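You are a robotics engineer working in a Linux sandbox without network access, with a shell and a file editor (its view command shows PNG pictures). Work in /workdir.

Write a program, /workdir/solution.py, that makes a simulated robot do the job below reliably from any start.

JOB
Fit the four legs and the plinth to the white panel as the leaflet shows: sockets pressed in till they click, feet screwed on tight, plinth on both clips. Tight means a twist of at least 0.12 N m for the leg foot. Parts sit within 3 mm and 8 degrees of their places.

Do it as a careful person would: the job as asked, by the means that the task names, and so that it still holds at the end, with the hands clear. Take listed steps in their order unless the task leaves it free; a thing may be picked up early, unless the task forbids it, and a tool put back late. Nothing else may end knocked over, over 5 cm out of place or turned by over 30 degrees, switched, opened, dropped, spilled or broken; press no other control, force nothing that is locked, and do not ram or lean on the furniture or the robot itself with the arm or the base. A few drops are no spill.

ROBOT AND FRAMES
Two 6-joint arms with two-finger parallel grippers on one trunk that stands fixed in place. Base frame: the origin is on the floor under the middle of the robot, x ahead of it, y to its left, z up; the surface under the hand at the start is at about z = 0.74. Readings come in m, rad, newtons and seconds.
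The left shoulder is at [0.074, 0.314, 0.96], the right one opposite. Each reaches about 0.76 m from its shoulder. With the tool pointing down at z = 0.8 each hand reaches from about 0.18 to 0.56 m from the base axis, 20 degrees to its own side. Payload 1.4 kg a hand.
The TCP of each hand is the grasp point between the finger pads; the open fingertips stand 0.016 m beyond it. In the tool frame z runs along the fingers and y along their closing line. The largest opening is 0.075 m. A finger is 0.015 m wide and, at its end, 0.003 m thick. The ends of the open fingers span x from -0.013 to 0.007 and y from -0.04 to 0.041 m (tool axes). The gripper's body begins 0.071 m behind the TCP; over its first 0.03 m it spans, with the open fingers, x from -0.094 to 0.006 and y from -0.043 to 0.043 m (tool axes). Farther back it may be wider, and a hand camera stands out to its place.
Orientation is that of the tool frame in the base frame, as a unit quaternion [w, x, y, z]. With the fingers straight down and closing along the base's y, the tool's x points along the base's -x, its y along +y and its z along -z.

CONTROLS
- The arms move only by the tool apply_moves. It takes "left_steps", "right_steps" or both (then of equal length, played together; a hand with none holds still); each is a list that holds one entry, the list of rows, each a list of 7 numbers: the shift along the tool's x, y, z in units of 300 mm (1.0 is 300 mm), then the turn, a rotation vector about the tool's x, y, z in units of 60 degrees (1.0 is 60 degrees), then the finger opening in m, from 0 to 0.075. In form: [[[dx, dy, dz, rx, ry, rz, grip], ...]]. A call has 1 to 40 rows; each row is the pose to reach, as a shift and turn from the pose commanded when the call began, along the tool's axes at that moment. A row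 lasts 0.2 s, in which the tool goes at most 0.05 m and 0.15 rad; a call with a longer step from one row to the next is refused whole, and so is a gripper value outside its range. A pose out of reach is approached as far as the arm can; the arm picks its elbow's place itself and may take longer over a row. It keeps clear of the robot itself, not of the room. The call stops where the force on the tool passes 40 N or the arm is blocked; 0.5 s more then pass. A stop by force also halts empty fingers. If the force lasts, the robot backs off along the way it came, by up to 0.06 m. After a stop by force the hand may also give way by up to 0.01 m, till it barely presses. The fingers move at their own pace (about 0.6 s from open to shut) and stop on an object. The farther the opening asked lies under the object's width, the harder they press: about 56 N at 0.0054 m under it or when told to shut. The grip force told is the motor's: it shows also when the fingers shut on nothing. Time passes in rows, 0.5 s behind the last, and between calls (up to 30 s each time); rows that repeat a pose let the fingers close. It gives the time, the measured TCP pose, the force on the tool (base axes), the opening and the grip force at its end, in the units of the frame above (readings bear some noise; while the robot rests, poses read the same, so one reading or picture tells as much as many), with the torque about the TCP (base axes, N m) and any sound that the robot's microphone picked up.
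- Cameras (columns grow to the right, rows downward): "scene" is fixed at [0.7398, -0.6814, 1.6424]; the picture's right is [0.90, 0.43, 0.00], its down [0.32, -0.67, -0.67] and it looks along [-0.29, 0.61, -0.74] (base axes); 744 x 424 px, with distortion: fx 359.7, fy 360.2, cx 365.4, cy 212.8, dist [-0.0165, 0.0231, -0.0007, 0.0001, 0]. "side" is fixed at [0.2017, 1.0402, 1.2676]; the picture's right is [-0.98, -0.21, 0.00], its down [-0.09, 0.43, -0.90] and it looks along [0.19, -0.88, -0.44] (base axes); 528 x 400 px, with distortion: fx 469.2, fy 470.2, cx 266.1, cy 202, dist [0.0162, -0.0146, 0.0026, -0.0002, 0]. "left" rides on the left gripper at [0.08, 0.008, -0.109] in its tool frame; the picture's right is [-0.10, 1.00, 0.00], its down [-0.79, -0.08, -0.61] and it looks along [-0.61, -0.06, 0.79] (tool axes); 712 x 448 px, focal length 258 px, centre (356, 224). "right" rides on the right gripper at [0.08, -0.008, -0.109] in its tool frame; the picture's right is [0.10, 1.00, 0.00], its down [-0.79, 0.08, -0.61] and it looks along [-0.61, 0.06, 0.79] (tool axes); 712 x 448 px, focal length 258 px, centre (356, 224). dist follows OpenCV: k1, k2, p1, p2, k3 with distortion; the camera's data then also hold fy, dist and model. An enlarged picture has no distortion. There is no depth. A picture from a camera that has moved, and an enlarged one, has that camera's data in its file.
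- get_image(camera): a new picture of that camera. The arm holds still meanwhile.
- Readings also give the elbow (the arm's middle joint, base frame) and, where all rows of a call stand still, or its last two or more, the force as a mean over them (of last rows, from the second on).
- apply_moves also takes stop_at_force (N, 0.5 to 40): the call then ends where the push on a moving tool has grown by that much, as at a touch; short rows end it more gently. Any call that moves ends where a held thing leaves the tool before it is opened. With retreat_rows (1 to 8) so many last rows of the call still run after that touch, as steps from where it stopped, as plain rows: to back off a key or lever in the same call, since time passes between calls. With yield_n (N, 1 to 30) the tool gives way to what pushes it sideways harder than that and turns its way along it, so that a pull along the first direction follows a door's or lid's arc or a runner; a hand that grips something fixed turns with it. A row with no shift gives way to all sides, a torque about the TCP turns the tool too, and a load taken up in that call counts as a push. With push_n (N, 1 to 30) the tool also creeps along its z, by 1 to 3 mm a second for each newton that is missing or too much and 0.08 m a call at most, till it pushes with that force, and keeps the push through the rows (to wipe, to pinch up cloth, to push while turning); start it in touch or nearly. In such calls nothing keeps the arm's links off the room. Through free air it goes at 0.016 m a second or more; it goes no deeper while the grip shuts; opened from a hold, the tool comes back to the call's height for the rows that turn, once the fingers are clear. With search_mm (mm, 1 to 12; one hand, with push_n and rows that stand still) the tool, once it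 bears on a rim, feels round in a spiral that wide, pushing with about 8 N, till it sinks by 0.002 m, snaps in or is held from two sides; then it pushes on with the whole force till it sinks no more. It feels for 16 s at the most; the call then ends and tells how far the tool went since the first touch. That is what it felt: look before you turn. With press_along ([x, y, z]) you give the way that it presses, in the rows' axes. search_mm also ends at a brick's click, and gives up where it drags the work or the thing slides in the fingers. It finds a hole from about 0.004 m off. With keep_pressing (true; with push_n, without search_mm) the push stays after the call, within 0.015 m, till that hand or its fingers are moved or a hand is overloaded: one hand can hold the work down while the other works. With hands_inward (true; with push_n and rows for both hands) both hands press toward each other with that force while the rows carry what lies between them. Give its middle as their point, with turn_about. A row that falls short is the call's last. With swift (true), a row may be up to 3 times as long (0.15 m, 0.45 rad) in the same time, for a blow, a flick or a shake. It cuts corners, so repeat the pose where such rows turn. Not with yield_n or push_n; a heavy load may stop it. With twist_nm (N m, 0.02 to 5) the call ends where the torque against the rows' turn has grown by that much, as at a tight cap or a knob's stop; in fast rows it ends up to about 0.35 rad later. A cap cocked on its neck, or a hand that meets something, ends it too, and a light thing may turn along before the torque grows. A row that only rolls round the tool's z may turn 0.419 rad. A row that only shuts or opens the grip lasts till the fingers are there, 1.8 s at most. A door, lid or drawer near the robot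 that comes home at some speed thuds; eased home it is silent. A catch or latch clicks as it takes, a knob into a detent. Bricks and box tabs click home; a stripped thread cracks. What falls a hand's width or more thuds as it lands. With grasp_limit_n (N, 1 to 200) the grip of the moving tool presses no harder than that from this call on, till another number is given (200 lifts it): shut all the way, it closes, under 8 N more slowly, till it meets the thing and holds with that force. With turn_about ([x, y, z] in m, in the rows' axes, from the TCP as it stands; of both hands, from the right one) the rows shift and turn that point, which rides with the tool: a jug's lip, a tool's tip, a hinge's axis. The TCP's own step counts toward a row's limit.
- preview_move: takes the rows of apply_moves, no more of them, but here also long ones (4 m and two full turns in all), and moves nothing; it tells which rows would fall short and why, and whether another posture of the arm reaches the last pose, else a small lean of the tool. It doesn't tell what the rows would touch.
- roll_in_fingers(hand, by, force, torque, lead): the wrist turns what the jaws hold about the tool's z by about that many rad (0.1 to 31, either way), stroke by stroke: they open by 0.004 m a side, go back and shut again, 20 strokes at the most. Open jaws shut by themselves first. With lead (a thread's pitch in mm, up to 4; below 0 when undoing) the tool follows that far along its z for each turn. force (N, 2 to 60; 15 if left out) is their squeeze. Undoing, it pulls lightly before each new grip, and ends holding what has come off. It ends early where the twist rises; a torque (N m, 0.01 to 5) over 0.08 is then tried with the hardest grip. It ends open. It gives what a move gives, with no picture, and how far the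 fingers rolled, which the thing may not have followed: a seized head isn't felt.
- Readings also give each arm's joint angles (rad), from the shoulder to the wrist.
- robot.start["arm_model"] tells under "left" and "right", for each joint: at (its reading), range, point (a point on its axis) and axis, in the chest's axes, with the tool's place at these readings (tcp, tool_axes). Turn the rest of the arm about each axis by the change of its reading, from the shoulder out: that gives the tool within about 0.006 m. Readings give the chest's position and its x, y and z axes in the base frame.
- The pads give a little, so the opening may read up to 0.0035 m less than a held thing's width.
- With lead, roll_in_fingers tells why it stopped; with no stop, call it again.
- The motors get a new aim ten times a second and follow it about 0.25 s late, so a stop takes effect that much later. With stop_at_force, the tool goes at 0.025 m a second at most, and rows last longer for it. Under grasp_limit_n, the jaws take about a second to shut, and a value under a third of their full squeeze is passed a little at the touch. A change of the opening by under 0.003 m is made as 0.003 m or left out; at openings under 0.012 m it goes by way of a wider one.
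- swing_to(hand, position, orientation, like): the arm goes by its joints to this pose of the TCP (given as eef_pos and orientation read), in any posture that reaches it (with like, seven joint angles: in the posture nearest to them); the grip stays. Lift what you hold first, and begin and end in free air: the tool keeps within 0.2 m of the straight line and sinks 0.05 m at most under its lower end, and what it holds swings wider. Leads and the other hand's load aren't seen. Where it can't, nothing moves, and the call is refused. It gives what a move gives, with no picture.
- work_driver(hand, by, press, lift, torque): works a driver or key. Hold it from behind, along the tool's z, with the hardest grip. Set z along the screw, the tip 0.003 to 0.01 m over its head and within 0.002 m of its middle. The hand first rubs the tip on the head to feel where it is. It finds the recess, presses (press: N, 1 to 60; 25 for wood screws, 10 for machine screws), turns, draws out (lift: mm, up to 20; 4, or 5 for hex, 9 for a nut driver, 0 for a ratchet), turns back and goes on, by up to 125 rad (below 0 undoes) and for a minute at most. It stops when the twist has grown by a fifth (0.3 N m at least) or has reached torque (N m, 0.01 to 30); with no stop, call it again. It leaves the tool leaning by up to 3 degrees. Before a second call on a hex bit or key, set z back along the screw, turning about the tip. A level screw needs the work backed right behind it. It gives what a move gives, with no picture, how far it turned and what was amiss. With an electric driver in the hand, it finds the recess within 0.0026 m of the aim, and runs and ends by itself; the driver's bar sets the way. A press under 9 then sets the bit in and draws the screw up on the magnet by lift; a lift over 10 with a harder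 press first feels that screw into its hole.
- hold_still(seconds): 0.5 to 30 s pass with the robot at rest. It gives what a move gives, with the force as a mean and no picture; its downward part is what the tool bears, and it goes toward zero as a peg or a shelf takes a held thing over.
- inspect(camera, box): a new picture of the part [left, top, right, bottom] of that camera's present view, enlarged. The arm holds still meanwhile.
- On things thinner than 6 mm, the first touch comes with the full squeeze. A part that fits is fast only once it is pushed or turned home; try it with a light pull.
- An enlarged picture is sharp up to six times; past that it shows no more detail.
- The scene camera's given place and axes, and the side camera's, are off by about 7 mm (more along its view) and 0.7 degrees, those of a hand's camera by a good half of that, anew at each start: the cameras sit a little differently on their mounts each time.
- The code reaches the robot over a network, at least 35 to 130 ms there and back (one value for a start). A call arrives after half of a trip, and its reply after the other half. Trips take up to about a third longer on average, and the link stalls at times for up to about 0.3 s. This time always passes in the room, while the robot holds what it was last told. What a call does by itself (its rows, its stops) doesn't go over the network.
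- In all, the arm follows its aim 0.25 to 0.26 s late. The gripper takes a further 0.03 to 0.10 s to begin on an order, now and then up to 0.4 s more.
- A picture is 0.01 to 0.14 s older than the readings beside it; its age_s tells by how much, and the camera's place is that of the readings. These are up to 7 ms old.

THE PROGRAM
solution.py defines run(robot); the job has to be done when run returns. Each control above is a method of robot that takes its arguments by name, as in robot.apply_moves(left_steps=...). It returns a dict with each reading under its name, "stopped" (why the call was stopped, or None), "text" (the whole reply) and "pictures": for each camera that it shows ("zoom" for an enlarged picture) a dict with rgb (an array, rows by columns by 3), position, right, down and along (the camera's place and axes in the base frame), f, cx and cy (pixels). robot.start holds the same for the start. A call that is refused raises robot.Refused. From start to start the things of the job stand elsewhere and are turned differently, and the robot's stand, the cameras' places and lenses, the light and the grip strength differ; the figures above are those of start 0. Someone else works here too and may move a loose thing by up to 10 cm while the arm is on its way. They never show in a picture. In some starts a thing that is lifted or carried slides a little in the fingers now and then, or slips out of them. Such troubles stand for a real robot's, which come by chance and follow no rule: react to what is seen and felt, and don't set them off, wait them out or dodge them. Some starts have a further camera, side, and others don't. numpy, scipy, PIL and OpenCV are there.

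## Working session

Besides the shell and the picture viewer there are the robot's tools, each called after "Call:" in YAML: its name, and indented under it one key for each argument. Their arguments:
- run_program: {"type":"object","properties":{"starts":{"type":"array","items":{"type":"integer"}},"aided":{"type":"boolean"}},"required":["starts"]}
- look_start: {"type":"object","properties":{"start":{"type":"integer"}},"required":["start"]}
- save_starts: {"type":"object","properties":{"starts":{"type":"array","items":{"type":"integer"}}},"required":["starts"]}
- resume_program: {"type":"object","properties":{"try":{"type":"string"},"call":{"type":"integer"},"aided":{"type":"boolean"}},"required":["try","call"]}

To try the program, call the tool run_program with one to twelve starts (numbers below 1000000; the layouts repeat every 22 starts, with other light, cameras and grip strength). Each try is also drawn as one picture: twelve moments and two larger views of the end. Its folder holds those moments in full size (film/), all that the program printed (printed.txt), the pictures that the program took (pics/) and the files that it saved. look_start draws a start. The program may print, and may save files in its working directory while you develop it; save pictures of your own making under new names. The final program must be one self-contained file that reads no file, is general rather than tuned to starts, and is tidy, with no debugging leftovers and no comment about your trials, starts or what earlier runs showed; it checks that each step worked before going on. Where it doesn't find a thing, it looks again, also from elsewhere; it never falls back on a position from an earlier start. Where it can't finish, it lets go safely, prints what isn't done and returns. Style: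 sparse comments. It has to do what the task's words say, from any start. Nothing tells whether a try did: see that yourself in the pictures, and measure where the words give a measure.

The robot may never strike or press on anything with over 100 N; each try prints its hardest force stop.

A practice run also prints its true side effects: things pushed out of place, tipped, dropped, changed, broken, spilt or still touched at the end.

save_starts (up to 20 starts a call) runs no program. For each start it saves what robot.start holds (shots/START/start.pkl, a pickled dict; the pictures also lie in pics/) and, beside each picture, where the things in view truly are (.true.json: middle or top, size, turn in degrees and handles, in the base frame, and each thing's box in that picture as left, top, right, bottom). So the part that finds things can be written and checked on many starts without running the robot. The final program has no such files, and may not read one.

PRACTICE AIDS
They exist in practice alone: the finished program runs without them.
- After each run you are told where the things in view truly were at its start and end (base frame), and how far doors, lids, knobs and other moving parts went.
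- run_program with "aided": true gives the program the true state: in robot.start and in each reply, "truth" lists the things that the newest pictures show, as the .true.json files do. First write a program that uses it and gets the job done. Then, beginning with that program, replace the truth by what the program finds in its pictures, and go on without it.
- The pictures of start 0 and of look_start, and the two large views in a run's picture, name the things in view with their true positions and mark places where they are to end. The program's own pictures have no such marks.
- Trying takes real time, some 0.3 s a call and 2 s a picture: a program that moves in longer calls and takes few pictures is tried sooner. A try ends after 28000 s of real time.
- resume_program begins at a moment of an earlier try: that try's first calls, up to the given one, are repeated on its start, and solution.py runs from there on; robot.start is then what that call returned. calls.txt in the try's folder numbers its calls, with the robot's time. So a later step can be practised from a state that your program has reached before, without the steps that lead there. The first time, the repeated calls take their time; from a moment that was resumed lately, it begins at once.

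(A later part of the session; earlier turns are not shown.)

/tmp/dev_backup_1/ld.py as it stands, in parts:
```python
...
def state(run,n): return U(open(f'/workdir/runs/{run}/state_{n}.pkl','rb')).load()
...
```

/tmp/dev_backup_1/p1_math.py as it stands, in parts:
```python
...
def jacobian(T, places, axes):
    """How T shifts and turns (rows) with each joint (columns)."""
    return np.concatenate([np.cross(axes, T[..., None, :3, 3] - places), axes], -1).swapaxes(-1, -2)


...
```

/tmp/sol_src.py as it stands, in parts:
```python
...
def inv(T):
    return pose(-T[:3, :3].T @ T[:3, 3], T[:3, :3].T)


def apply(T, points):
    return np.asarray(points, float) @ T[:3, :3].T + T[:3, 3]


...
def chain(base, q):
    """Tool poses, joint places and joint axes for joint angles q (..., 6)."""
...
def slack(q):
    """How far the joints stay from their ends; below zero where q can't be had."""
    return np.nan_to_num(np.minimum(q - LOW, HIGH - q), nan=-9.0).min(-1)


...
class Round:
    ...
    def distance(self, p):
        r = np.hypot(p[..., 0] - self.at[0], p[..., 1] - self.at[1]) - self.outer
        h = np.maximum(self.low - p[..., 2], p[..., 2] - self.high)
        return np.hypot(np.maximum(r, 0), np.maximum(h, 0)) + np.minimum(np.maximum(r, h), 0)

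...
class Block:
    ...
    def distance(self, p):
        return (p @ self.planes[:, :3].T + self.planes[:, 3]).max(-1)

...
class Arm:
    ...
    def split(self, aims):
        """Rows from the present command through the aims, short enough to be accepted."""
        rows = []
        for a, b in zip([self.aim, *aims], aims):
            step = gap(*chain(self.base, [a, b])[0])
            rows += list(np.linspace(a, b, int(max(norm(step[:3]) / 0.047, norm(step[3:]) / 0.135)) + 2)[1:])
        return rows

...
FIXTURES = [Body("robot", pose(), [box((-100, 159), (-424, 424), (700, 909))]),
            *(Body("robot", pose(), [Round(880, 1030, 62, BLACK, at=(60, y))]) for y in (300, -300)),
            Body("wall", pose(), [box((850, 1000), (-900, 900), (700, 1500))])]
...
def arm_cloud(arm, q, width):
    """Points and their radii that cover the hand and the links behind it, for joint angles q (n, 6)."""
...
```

```bash
cd /workdir; dev/LL 062_start22 200 | awk '/##### tighten/{f=1} f' | head -90
```

```text
##### tighten (65, -100) t1812 t1616
tightening 1.98 ('right', 'holder tilt 54', 'turner tilt 56')
sight leg 0.84 143 [-1.3 -0.1 -0.4 -1.5  4.   0. ]
grasp miss [-0.6 -0.4 -1.8 -6.9  6.9  0.4] open 0.066
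  width 0.0328 0.034
sight leg 0.68 136 [  1.9   0.5  -0.7   7.9 -17.2  -0. ]
grasp miss [ 0.7 -1.9  1.6 -5.7 -4.5 -2.5] open 0.075
  #1106 t1841 apply_moves {'grasp_limit_n': 12} 
  width 0.0508 0.051
  twist 0.13 0.22 12 13.7 [ 1.3 -2.1  0.9]
  twist 0.24 0.30 12 10.1 [ 0.7  1.9 -2.4]
  twist 0.24 0.29 12 10.7 [ 1.3  1.4 -2.1]
  #1116 t1860 apply_moves {'grasp_limit_n': 200} 
##### tighten (65, 100) t1869 t1879
tightening 2.08 ('left', 'holder tilt 54', 'turner tilt 64')
sight leg 0.81 135 [-2.3 -1.7 -1.6  0.2  6.2  0. ]
grasp miss [ 1.1  1.4  1.2  6.4 -0.9  0. ] open 0.066
  width 0.0328 0.034
sight leg 0.66 94 [  2.7   0.4   0.1 -22.8  -2.4   0.2]
grasp miss [-0.4  0.1  2.8  0.8 -6.7 -2. ] open 0.075
  #1141 t1902 apply_moves {'grasp_limit_n': 12} 
  width 0.051 0.051
  twist 0.04 0.19 12 14.6 [ 0.8 -0.7 -0.6]
  twist 0.20 0.36 12 12.4 [1.3 0.6 0. ]
  twist 0.19 0.36 12 9.8 [ 2.6  1.1 -0.5]
  #1151 t1921 apply_moves {'grasp_limit_n': 14} 
  twist 0.19 0.32 14 9.1 [ 3.6  1.3 -0.9]
  #1155 t1929 apply_moves {'grasp_limit_n': 16} 
  twist 0.20 0.42 16 17.1 [4.8 2.3 1.2]
  twist 0.26 0.39 16 11.8 [5.6 2.2 1. ]
  twist 0.27 0.40 16 11.4 [5.7 1.5 1.5]
  #1167 t1952 apply_moves {'grasp_limit_n': 200} 
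route -0.0035 0.0212 10
##### tighten (-95, -100) t1975 t1966
tightening 2.45 ('right', 'holder tilt 40', 'turner tilt 64')
sight leg 0.78 119 [-0.3 -0.6 -0.1  1.4 -5.6 -0. ]
grasp miss [-1.1 -1.2 -2.  -9.4  7.5  3.9] open 0.066
  width 0.033 0.034
sight leg 0.55 83 [  1.6   0.2  -0.5  14.  -22.5   0. ]
grasp miss [-0.8 -0.4  0.2 -0.5  3.9  2. ] open 0.075
  #1192 t1999 apply_moves {'grasp_limit_n': 12} 
  width 0.0512 0.051
  twist 0.10 0.13 12 13.3 [ 1.2 -1.7  0.2]
  twist 0.37 0.37 12 11.3 [ 2.9  1.  -1. ]
  twist 0.29 0.32 12 11.5 [ 2.8  0.5 -1. ]
  #1202 t2017 apply_moves {'grasp_limit_n': 200} 
route -0.0111 0.0166 10
  #1207 t2028 apply_moves  left hand out of reach, approached as far as the arm can: row 6 (row 6: the arm can't take that pose from this posture; short by 0.015 m and 0.035 rad)
!!!!! the left arm was stopped: fell short
panel 0.99 578 [-0.8 -1.6  0.7 -1.3  1.7  0.2]
leaflet 0.928182
stock [] [ 0.4823 -0.3429  0.8197]
##### tighten (-95, -100) t2083 t2121
tightening 2.36 ('left', 'holder tilt 40', 'turner tilt 56')
sight leg 0.75 107 [ 0.2  0.5 -0.8 -5.7 -3.5 -0. ]
grasp miss [-0.1  0.9 -2.3  9.6 -4.  -5.1] open 0.066
  width 0.0328 0.034
sight leg 0.77 157 [ -0.5   0.2   0.1  -5.5 -13.7   0.1]
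grasp miss [ 0.9  0.8  0.  -3.3 -0.3 -2.9] open 0.074
  #1299 t2166 apply_moves {'grasp_limit_n': 12} 
  width 0.0505 0.051
  twist 0.20 0.39 12 10.4 [4.6 2.1 2.5]
  twist 0.20 0.38 12 12.1 [3.1 0.4 0.6]
  twist 0.18 0.41 12 9.7 [4.4 0.7 1.5]
  #1309 t2185 apply_moves {'grasp_limit_n': 14} 
  twist 0.15 0.33 14 8.4 [4.6 0.1 0.9]
  #1313 t2192 apply_moves {'grasp_limit_n': 16} 
  twist 0.21 0.45 16 10.2 [7.2 0.6 2.9]
  twist 0.18 0.39 16 11.1 [6.4 0.2 1.7]
  #1321 t2208 apply_moves {'grasp_limit_n': 18} 
  twist 0.23 0.49 18 15.7 [ 6.3 -0.7  2.2]
  twist 0.29 0.54 18 15.4 [ 6.  -1.3  1.1]
  #1329 t2224 apply_moves {'grasp_limit_n': 200} 
##### tighten (-95, 100) t2243 t2232
tightening 2.37 ('left', 'holder tilt 40', 'turner tilt 64')
sight leg 0.71 106 [ 0.1 -0.4  0.2 -4.8 -7.1 -0. ]
grasp miss [-1.3  0.1 -1.5  4.7  2.  -3.9] open 0.067
  width 0.0328 0.034
route -0.0089 0.0204 3
sight leg 0.63 91 [  0.3   1.3  -0.4  -7.2 -16.8   0.1]
grasp miss [ 1.  -1.3  0.1  0.1  0.4 -1. ] open 0.075
  #1352 t2267 apply_moves {'grasp_limit_n': 12} 
  width 0.0508 0.051
  twist -0.03 0.17 12 14.1 [3.6 0.1 2.6]
  twist 0.18 0.28 12 7.9 [1.9 1.1 1.5]
  #1358 t2279 apply_moves {'grasp_limit_n': 14} 
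  twist 0.25 0.38 14 10.4 [6.2 2.5 3.8]
  twist 0.25 0.31 14 11.7 [7.5 1.5 3.2]
  #1366 t2294 apply_moves {'grasp_limit_n': 200} 
##### fit_plinth None t2312 t2303
```

```bash
cd /workdir; grep -n "LOW\b\|HIGH\b\|def slack" -A0 dev/p1_math.py; sed -n '/def slack/,/^$/p' dev/p1_math.py; sed -n '/^LOW/,/^$/p' dev/p1_math.py; grep -h "short" runs/06*/log.txt runs/05[4-9]*/log.txt | grep -v '!!!!!' | sed -E 's/^ *#[0-9]+ t[0-9]+ //; s/out of reach, approached as far as the arm can: //' | cut -c1-220 | head -40
```

```text
112:LOW = np.array([-2.0, -1.1, -1.17, -2.9, -1.4, -1.95])
113:HIGH = np.array([2.0, 1.9, 1.36, -0.15, 1.4, 1.95])
--
164:def slack(q):
--
166:    return np.nan_to_num(np.minimum(q - LOW, HIGH - q), nan=-9.0).min(-1)
def slack(q):
    """How far the joints stay from their ends; below zero where q can't be had."""
    return np.nan_to_num(np.minimum(q - LOW, HIGH - q), nan=-9.0).min(-1)

LOW = np.array([-2.0, -1.1, -1.17, -2.9, -1.4, -1.95])
HIGH = np.array([2.0, 1.9, 1.36, -0.15, 1.4, 1.95])
STIFFNESS = np.array([80.0, 80, 80, 10, 10, 10])
# The elbow's angle when it is straight, and how the joints turn as it folds.
STRAIGHT, FOLDING = -np.arctan2(LINKS[3, 0], LINKS[3, 2]), np.array([0, -0.49, 1, -0.51, 0, 0])

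apply_moves  right hand row 16 (row 16: the arm can't take that pose from this posture; short by 0.029 m and 0.105 rad)
apply_moves  left hand row 6 (row 6: the arm can't take that pose from this posture; short by 0.015 m and 0.035 rad)
apply_moves  right hand row 3 (row 3: the arm would meet the robot's body; short by 0.004 m and 0.0 rad)
apply_moves  left hand row 4 (row 4: the arm would meet the robot's body; short by 0.011 m and 0.0 rad)
apply_moves  left hand row 2 (row 2: the arm would meet the robot's body; short by 0.01 m and 0.0 rad)
apply_moves  left hand row 2 (row 2: the arm would meet the robot's body; short by 0.005 m and 0.0 rad)
apply_moves  left hand row 3 (row 3: the arm would meet the robot's body; short by 0.01 m and 0.017 rad)
apply_moves  right hand row 1 (row 1: the arm can't take that pose from this posture; short by 0.0 m and 0.07 rad)
apply_moves  left hand row 4 (row 4: the arm would meet the robot's body; short by 0.004 m and 0.035 rad)
apply_moves  right hand row 1 (row 1: the arm can't take that pose from this posture; short by 0.0 m and 0.052 rad)
apply_moves  right hand row 2 (row 2: the arm would meet the robot's body; short by 0.007 m and 0.017 rad)
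apply_moves  right hand row 4 (row 4: the arm would meet the robot's body; short by 0.007 m and 0.0 rad)
apply_moves {'grasp_limit_n': 200} right hand row 1 (row 1: the arm can't take that pose from this posture; short by 0.0 m and 0.052 rad)
```

```bash
cd /workdir; dev/LL 062_start28 220 | grep -B7 -A1 "fell short" | head -70
```

```text
  #212 t284 apply_moves  heard: snap
  press 18 [0. 0. 0.] [-2.7  1.4 -5.3] [ 2.3 -3.1 19.5]
relook socket 0.74 161 [ 0.2  0.6 -1.5  4.1  1.2 -0. ]
##### fit_socket (-95, 100) t290 t205
plan socket value 3.78 left [0.224  0.2801 0.7602] lean 2 tilt 0 None
relook socket 0.70 146 [-0.6  0.3  0.1 31.4 -2.7 -0.2]
  #222 t297 apply_moves  left hand out of reach, approached as far as the arm can: row 4 (row 4: the arm would meet the robot's body; short by 0.011 m and 0.0 rad)
!!!!! the left arm was stopped: fell short
panel 0.96 869 [-0.4 -0.5 -0.1 -2.8 -0.  -2.4]
leaflet 0.87944007
stock [('tube', 0.96, [0.316, 0.448, 0.8], 0), ('tube', 0.89, [0.584, 0.368, 0.801], 0), ('tube', 0.9, [0.542, 0.278, 0.801], 0), ('tube', 0.86, [0.452, 0.396, 0.801], 0), ('foot', 0.81, [0.263, -0.29, 0.763], 0), ('foot
##### fit_socket (-95, 100) t350 t388
plan socket value 3.70 left [0.2227 0.2799 0.7597] lean 1 tilt 10 None
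relook socket 0.72 137 [ -1.   -1.5   1.    0.2 -17.8   0.4]
  #303 t412 apply_moves  left hand out of reach, approached as far as the arm can: row 2 (row 2: the arm would meet the robot's body; short by 0.01 m and 0.0 rad)
!!!!! the left arm was stopped: fell short
panel 0.95 856 [-0.1  0.1 -0.1 -2.9  1.   1.2]
--
panel 0.97 841 [ 0.  -0.2  0.2 -1.8 -0.6  0.1]
leaflet 0.88143396
stock [('tube', 0.96, [0.545, 0.28, 0.799], 0), ('tube', 0.92, [0.584, 0.367, 0.8], 1), ('tube', 0.93, [0.452, 0.396, 0.801], 0), ('tube', 0.94, [0.315, 0.448, 0.801], 0), ('foot', 0.89, [0.264, -0.29, 0.761], 1), ('foot
##### fit_socket (-95, 100) t554 t593
plan socket value 3.66 left [0.2232 0.2803 0.7597] lean 2 tilt 10 None
relook socket 0.63 119 [  0.3  -0.2   1.1   9.5 -26.3  -0.1]
  #448 t619 apply_moves  left hand out of reach, approached as far as the arm can: row 2 (row 2: the arm would meet the robot's body; short by 0.005 m and 0.0 rad)
!!!!! the left arm was stopped: fell short
panel 0.96 854 [ 0.1  0.6 -0.2 -2.4  0.5  0.1]
leaflet 0.88170415
stock [('tube', 0.97, [0.316, 0.448, 0.8], 0), ('tube', 0.91, [0.584, 0.368, 0.801], 0), ('tube', 0.9, [0.542, 0.278, 0.801], 0), ('tube', 0.86, [0.452, 0.395, 0.801], 0), ('foot', 0.81, [0.263, -0.29, 0.764], 0), ('foot
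##### fit_socket (-95, 100) t672 t710
plan socket value 3.55 left [0.2228 0.2798 0.7585] lean 1 tilt 0 None
relook socket 0.74 154 [  0.3  -0.8   1.7   2.  -23.8   0.4]
  #528 t731 apply_moves  left hand out of reach, approached as far as the arm can: row 3 (row 3: the arm would meet the robot's body; short by 0.01 m and 0.017 rad)
!!!!! the left arm was stopped: fell short
panel 0.96 857 [-0.  -0.4 -0.2 -2.9  0.6 -0.8]
```

```bash
cd /workdir/dev; cat > t19.py <<'EOF'
exec(open('ld.py').read())
import re
def log(*a): pass
for f in sorted(glob.glob('/workdir/runs/0[3-6]*/log.txt')):
    run=f.split('/')[-2];L=open(f).read().split('\n')
    for i,l in enumerate(L):
        if "robot's body" in l or "from this posture" in l:
            m=[x for x in L[i:i+8] if x.startswith('== checkpoint') and 'fault' in x]
            if not m: print(run,'no state',l[-110:]);continue
            try: B=state(run,int(m[0].split()[2]))[0]
            except Exception as e: print(run,e);continue
            arm=B.arms['right hand' in l]
            if len(arm.errors)!=17: continue
            e=arm.errors;arm.errors=0*e;P,r=arm_cloud(arm,arm.q[None],arm.width);P=P[0]
            d=np.array([b.distance(P)-r for b in FIXTURES[:3]]);k,j=np.unravel_index(d.argmin(),d.shape)
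            T=chain(arm.base,arm.q)[0]
            print(run,arm.side,'body' if 'body' in l else 'post',re.search(r'by (\S+) m and (\S+)',l).groups(),'q',arm.q.round(2),'slack %.2f'%slack(arm.q),'tcp',T[:3,3].round(3),'clear %.3f'%d.min(),k,'pt',P[j].round(3),'r',r[j],'tool',apply(inv(T),P[j]).round(3), 'links',(d.min(0)[r>0]).round(3).min())
EOF
python3 t19.py
```

```text
055_start15 left body ('0.004', '0.035') q [ 0.94  0.44  0.78 -0.81 -0.62  0.86] slack 0.58 tcp [0.261 0.366 0.827] clear 0.021 0 pt [0.178 0.445 0.867] r 0.0 tool [-0.049  0.045 -0.101] links 0.031
055_start18 no state ar as the arm can: row 1 (row 1: the arm can't take that pose from this posture; short by 0.0 m and 0.052 rad)
055_start4 right body ('0.007', '0.017') q [ 1.16  0.81 -0.15 -0.97  0.41  1.64] slack 0.31 tcp [0.243 0.186 0.807] clear 0.002 0 pt [0.161 0.132 0.881] r 0.0 tool [-0.091  0.05  -0.066] links 0.044
056_start36 right body ('0.007', '0.0') q [ 1.18  0.94 -0.38 -0.94  0.4   1.55] slack 0.40 tcp [0.253 0.23  0.812] clear 0.008 0 pt [0.167 0.178 0.883] r 0.0 tool [-0.091  0.05  -0.065] links 0.05
056_start36 no state ar as the arm can: row 1 (row 1: the arm can't take that pose from this posture; short by 0.0 m and 0.052 rad)
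060_start31 right post ('0.029', '0.105') q [-0.86 -0.79 -0.15 -1.19  0.61  0.29] slack 0.31 tcp [ 0.214 -0.348  1.458] clear 0.115 2 pt [-0.053 -0.173  1.144] r 0.042 tool [ 0.052  0.196 -0.4  ] links 0.115
062_start22 left post ('0.015', '0.035') q [ 0.14 -0.83  0.02 -1.44  0.36  0.3 ] slack 0.27 tcp [0.211 0.367 1.471] clear 0.114 1 pt [-0.118  0.276  1.134] r 0.042 tool [ 0.012  0.133 -0.461] links 0.114
062_start24 right body ('0.004', '0.0') q [ 1.28  0.96 -0.5  -0.99 -0.03 -0.06] slack 0.67 tcp [0.226 0.239 0.825] clear -0.006 0 pt [0.153 0.096 0.886] r 0.0 tool [ 0.108  0.018 -0.133] links 0.035
062_start28 left body ('0.011', '0.0') q [-0.36 -0.1   1.07 -1.    0.   -0.91] slack 0.29 tcp [0.222 0.276 0.813] clear 0.008 0 pt [0.167 0.268 0.861] r 0.0 tool [ 0.008 -0.054 -0.049] links 0.031
062_start28 left body ('0.01', '0.0') q [ 0.21  0.09  1.04 -1.03 -0.11  0.78] slack 0.32 tcp [0.216 0.282 0.796] clear 0.003 0 pt [0.161 0.238 0.912] r 0.0 tool [ 0.083  0.02  -0.104] links 0.05
062_start28 left body ('0.005', '0.0') q [-0.58 -0.07  1.01 -0.85  0.13 -1.04] slack 0.35 tcp [0.221 0.267 0.831] clear 0.005 0 pt [0.164 0.209 0.871] r 0.0 tool [-0.054 -0.054 -0.049] links 0.039
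062_start28 left body ('0.01', '0.017') q [ 0.1  -0.2   1.1  -0.91  0.01  1.24] slack 0.26 tcp [0.218 0.277 0.823] clear 0.004 0 pt [0.163 0.281 0.872] r 0.0 tool [ 0.007  0.054 -0.049] links 0.041
062_start29 no state far as the arm can: row 1 (row 1: the arm can't take that pose from this posture; short by 0.0 m and 0.07 rad)
```

```bash
cd /workdir/dev; sed -n 100,163p p1_math.py; python3 - <<'EOF'
exec(open('ld.py').read())
for q in ([-0.86,-0.79,-0.15,-1.19,0.61,0.29],[0.14,-0.83,0.02,-1.44,0.36,0.3],[0.75,-0.45,0.25,-0.45,0,0],[0,-1.1,0.25,-0.45,0,0],[0,-0.7,0.25,-0.45,0,0]):
    T,p,a=chain(0*Z,np.array(q));print(q,p[3].round(3),p[4].round(3),np.linalg.svd(jacobian(T,p,a)*np.c_[[1,1,1,.2,.2,.2]])[1][-1].round(4))
EOF
```

```text
def ring(n):
    t = np.arange(n) * 2 * np.pi / n
    return np.c_[np.cos(t), np.sin(t), np.zeros(n)]


# ---------------------------------------------------------------- arm kinematics

DOWN = np.diag([-1.0, 1.0, -1.0])
LINKS = np.array([[0, 0, 0], [0.02, 0, 0], [0, 0, 0.264], [0.245, 0, 0.06], [0, 0, -0.074], [0, 0, 0]])
AXES = [2, 1, 1, 1, 0, 2]
TCP = np.array([0.044, 0, 0.1663])
LOW = np.array([-2.0, -1.1, -1.17, -2.9, -1.4, -1.95])
HIGH = np.array([2.0, 1.9, 1.36, -0.15, 1.4, 1.95])
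STIFFNESS = np.array([80.0, 80, 80, 10, 10, 10])
# The elbow's angle when it is straight, and how the joints turn as it folds.
STRAIGHT, FOLDING = -np.arctan2(LINKS[3, 0], LINKS[3, 2]), np.array([0, -0.49, 1, -0.51, 0, 0])


def pointing(heading, tilt=0.0):
    """Tool axes with the fingers down, then tilted up toward the heading."""
    return turn(Z * heading) @ turn(-Y * tilt) @ DOWN


def chain(base, q):
    """Tool poses, joint places and joint axes for joint angles q (..., 6)."""
    q = np.asarray(q, float)
    R = np.broadcast_to(np.eye(3), q.shape[:-1] + (3, 3)).copy()
    p = base
    places, axes = [], []
    for i, k in enumerate(AXES):
        p = p + R @ LINKS[i]
        places.append(p)
        axes.append(R[..., k].copy())
        c, s = np.cos(q[..., i, None]), np.sin(q[..., i, None])
        a, b = R[..., (k + 1) % 3].copy(), R[..., (k + 2) % 3].copy()
        R[..., (k + 1) % 3], R[..., (k + 2) % 3] = c * a + s * b, c * b - s * a
    T = np.zeros(q.shape[:-1] + (4, 4))
    T[..., :3, :3] = R @ DOWN
    T[..., :3, 3] = p + T[..., :3, :3] @ TCP
    T[..., 3, 3] = 1
    return T, np.stack(places, -2), np.stack(axes, -2)


def joints_for(base, T):
    """Joint angles for tool poses T (..., 4, 4); NaN out of reach."""
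    R = T[..., :3, :3]
    w = T[..., :3, 3] - R @ TCP - base
    yaw = np.arctan2(w[..., 1], w[..., 0])
    c, s = np.cos(yaw)[..., None], np.sin(yaw)[..., None]
    M = R @ DOWN
    m0, m1 = c * M[..., 0, :] + s * M[..., 1, :], c * M[..., 1, :] - s * M[..., 0, :]
    pitch = np.arctan2(m0[..., 2], M[..., 2, 2])
    r = np.hypot(w[..., 0], w[..., 1]) - LINKS[1, 0] - LINKS[4, 2] * np.sin(pitch)
    h = w[..., 2] - LINKS[4, 2] * np.cos(pitch)
    upper, fore = norm(LINKS[2:4])
    cos = (r * r + h * h - upper ** 2 - fore ** 2) / (2 * upper * fore)
    bend = np.arccos(np.where(abs(cos) <= 1, cos, np.nan))
    shoulder = np.arctan2(r, h) - np.arctan2(fore * np.sin(bend), upper + fore * cos)
    elbow = bend + STRAIGHT
    return np.stack([yaw, shoulder, elbow, pitch - shoulder - elbow,
                     np.arcsin(np.clip(-m1[..., 2], -1, 1)), np.arctan2(m1[..., 0], m1[..., 1])], -1)


[-0.86, -0.79, -0.15, -1.19, 0.61, 0.29] [-0.047  0.054  0.419] [-0.006  0.007  0.458] 0.0046
[0.14, -0.83, 0.02, -1.44, 0.36, 0.3] [-0.049 -0.007  0.397] [0.008 0.001 0.443] 0.0043
[0.75, -0.45, 0.25, -0.45, 0, 0] [0.098 0.091 0.345] [0.13  0.121 0.286] 0.0812
[0, -1.1, 0.25, -0.45, 0, 0] [-0.099  0.     0.343] [-0.027  0.     0.324] 0.0151
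[0, -0.7, 0.25, -0.45, 0, 0] [0.044 0.    0.363] [0.102 0.    0.317] 0.0497
```

```bash
cd /workdir/runs; for r in 05[4-6]* 062*; do awk -v r=$r '/^##### tighten/{if(s)print s; s=""} /^  twist/{s=s sprintf(" %s/%s",substr($2,($2<0)?1:2),substr($3,2)) (($4!=12)?"@"$4:"")} END{if(s)print s}' $r/log.txt; done | cut -c1-150 | head -90
```

```text
 .11/.23 .31/.32 .27/.32
 -0.02/.10 .12/.24 .26/.30@14 .25/.45@14
 .10/.24 .42/.42 .33/.49
 .00/.10 .15/.19 .36/.43@14 .29/.44@14
 .15/.25 .35/.35 .32/.36
 .01/.16 .16/.33 .30/.46@14 .18/.33@14 .34/.48@16 .43/.52@16
 .16/.18 .41/.37 .36/.38
 -0.01/.13 .14/.26 .26/.32@14 .33/.50@14
 .07/.15 .32/.36 .37/.37
 .04/.16 .29/.33 .32/.39
 .13/.26 .21/.26 .24/.19 .28/.34@14 .32/.33@14
 .06/.25 .22/.42 .24/.37
 .08/.24 .34/.38 .37/.37
 -0.01/.13 .25/.43 .23/.34
 .13/.16 .31/.42 .29/.43
 .07/.19 .26/.35 .28/.33
 .17/.15 .35/.28 .27/.32
 .02/.20 .20/.30 .20/.40@14 .32/.45@16 .02/.19@16 .31/.46@16 .32/.45@16
 .02/.18 .17/.31 .31/.41@14 .36/.48@14
 .21/.41 .09/.36 .46/.59@14 .52/.65@14
 .19/.19 .35/.44 .51/.49
 -0.02/.13 .24/.36 .26/.37
 .09/.12 .22/.30 .27/.27
 -0.03/.07 .13/.27 .34/.48@14 .31/.43@14
 .10/.19 .39/.45 .37/.40
 .03/.18 .30/.37 .19/.35 .26/.41@14 .26/.46@14
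 -0.03/.20 .19/.54 .37/.67@14 .30/.55@14
 .06/.19 .32/.37 .39/.47
 .14/.15 .15/.20 .49/.59@14 .57/.60@14
 .02/.10 .33/.47 .29/.29
 -0.11/.23 .11/.31 .20/.35@14 .16/.13@14 .25/.45@16 .25/.45@16
 .07/.19 .23/.43 .25/.43
 .13/.22 .24/.30 .24/.29
 .04/.19 .20/.36 .19/.36 .19/.32@14 .20/.42@16 .26/.39@16 .27/.40@16
 .10/.13 .37/.37 .29/.32
 .20/.39 .20/.38 .18/.41 .15/.33@14 .21/.45@16 .18/.39@16 .23/.49@18 .29/.54@18
 -0.03/.17 .18/.28 .25/.38@14 .25/.31@14
 -0.01/.10 .21/.36 .29/.42
 .10/.16 .34/.40 .32/.47
 .15/.28 .29/.34 .19/.28 .27/.33@14 .15/.20@14 .24/.30@16 .28/.31@16
 .09/.18 .41/.46 .39/.40
 .13/.21 .31/.45 .38/.42
 .13/.29 .30/.55 .22/.33
 .13/.16 .36/.45 .32/.38
 -0.10/.13 .16/.36 .22/.32@14 .24/.37@14
 .14/.25 .58/.67 .51/.59
 .07/.10 .29/.43 .33/.37
 .13/.26 .42/.51 .39/.57
 .00/.10 .43/.61 .40/.67
 .00/.20 .26/.34 .22/.27
 .04/.27 .26/.38 .02/.30 .13/.32 .17/.38@14 .27/.48@16 .27/.35@16
 .03/.12 .31/.47 .31/.38
 .04/.19 .20/.18 .23/.36@14 .39/.50@14
 .08/.11 .20/.38 .37/.46 .29/.38
 -0.05/.14 .41/.62 .20/.36 .24/.40 .15/.36 .37/.51@14 .27/.45@14
 .15/.24 .23/.33 .30/.31
 .03/.21 .20/.31 .26/.35 .29/.37
```

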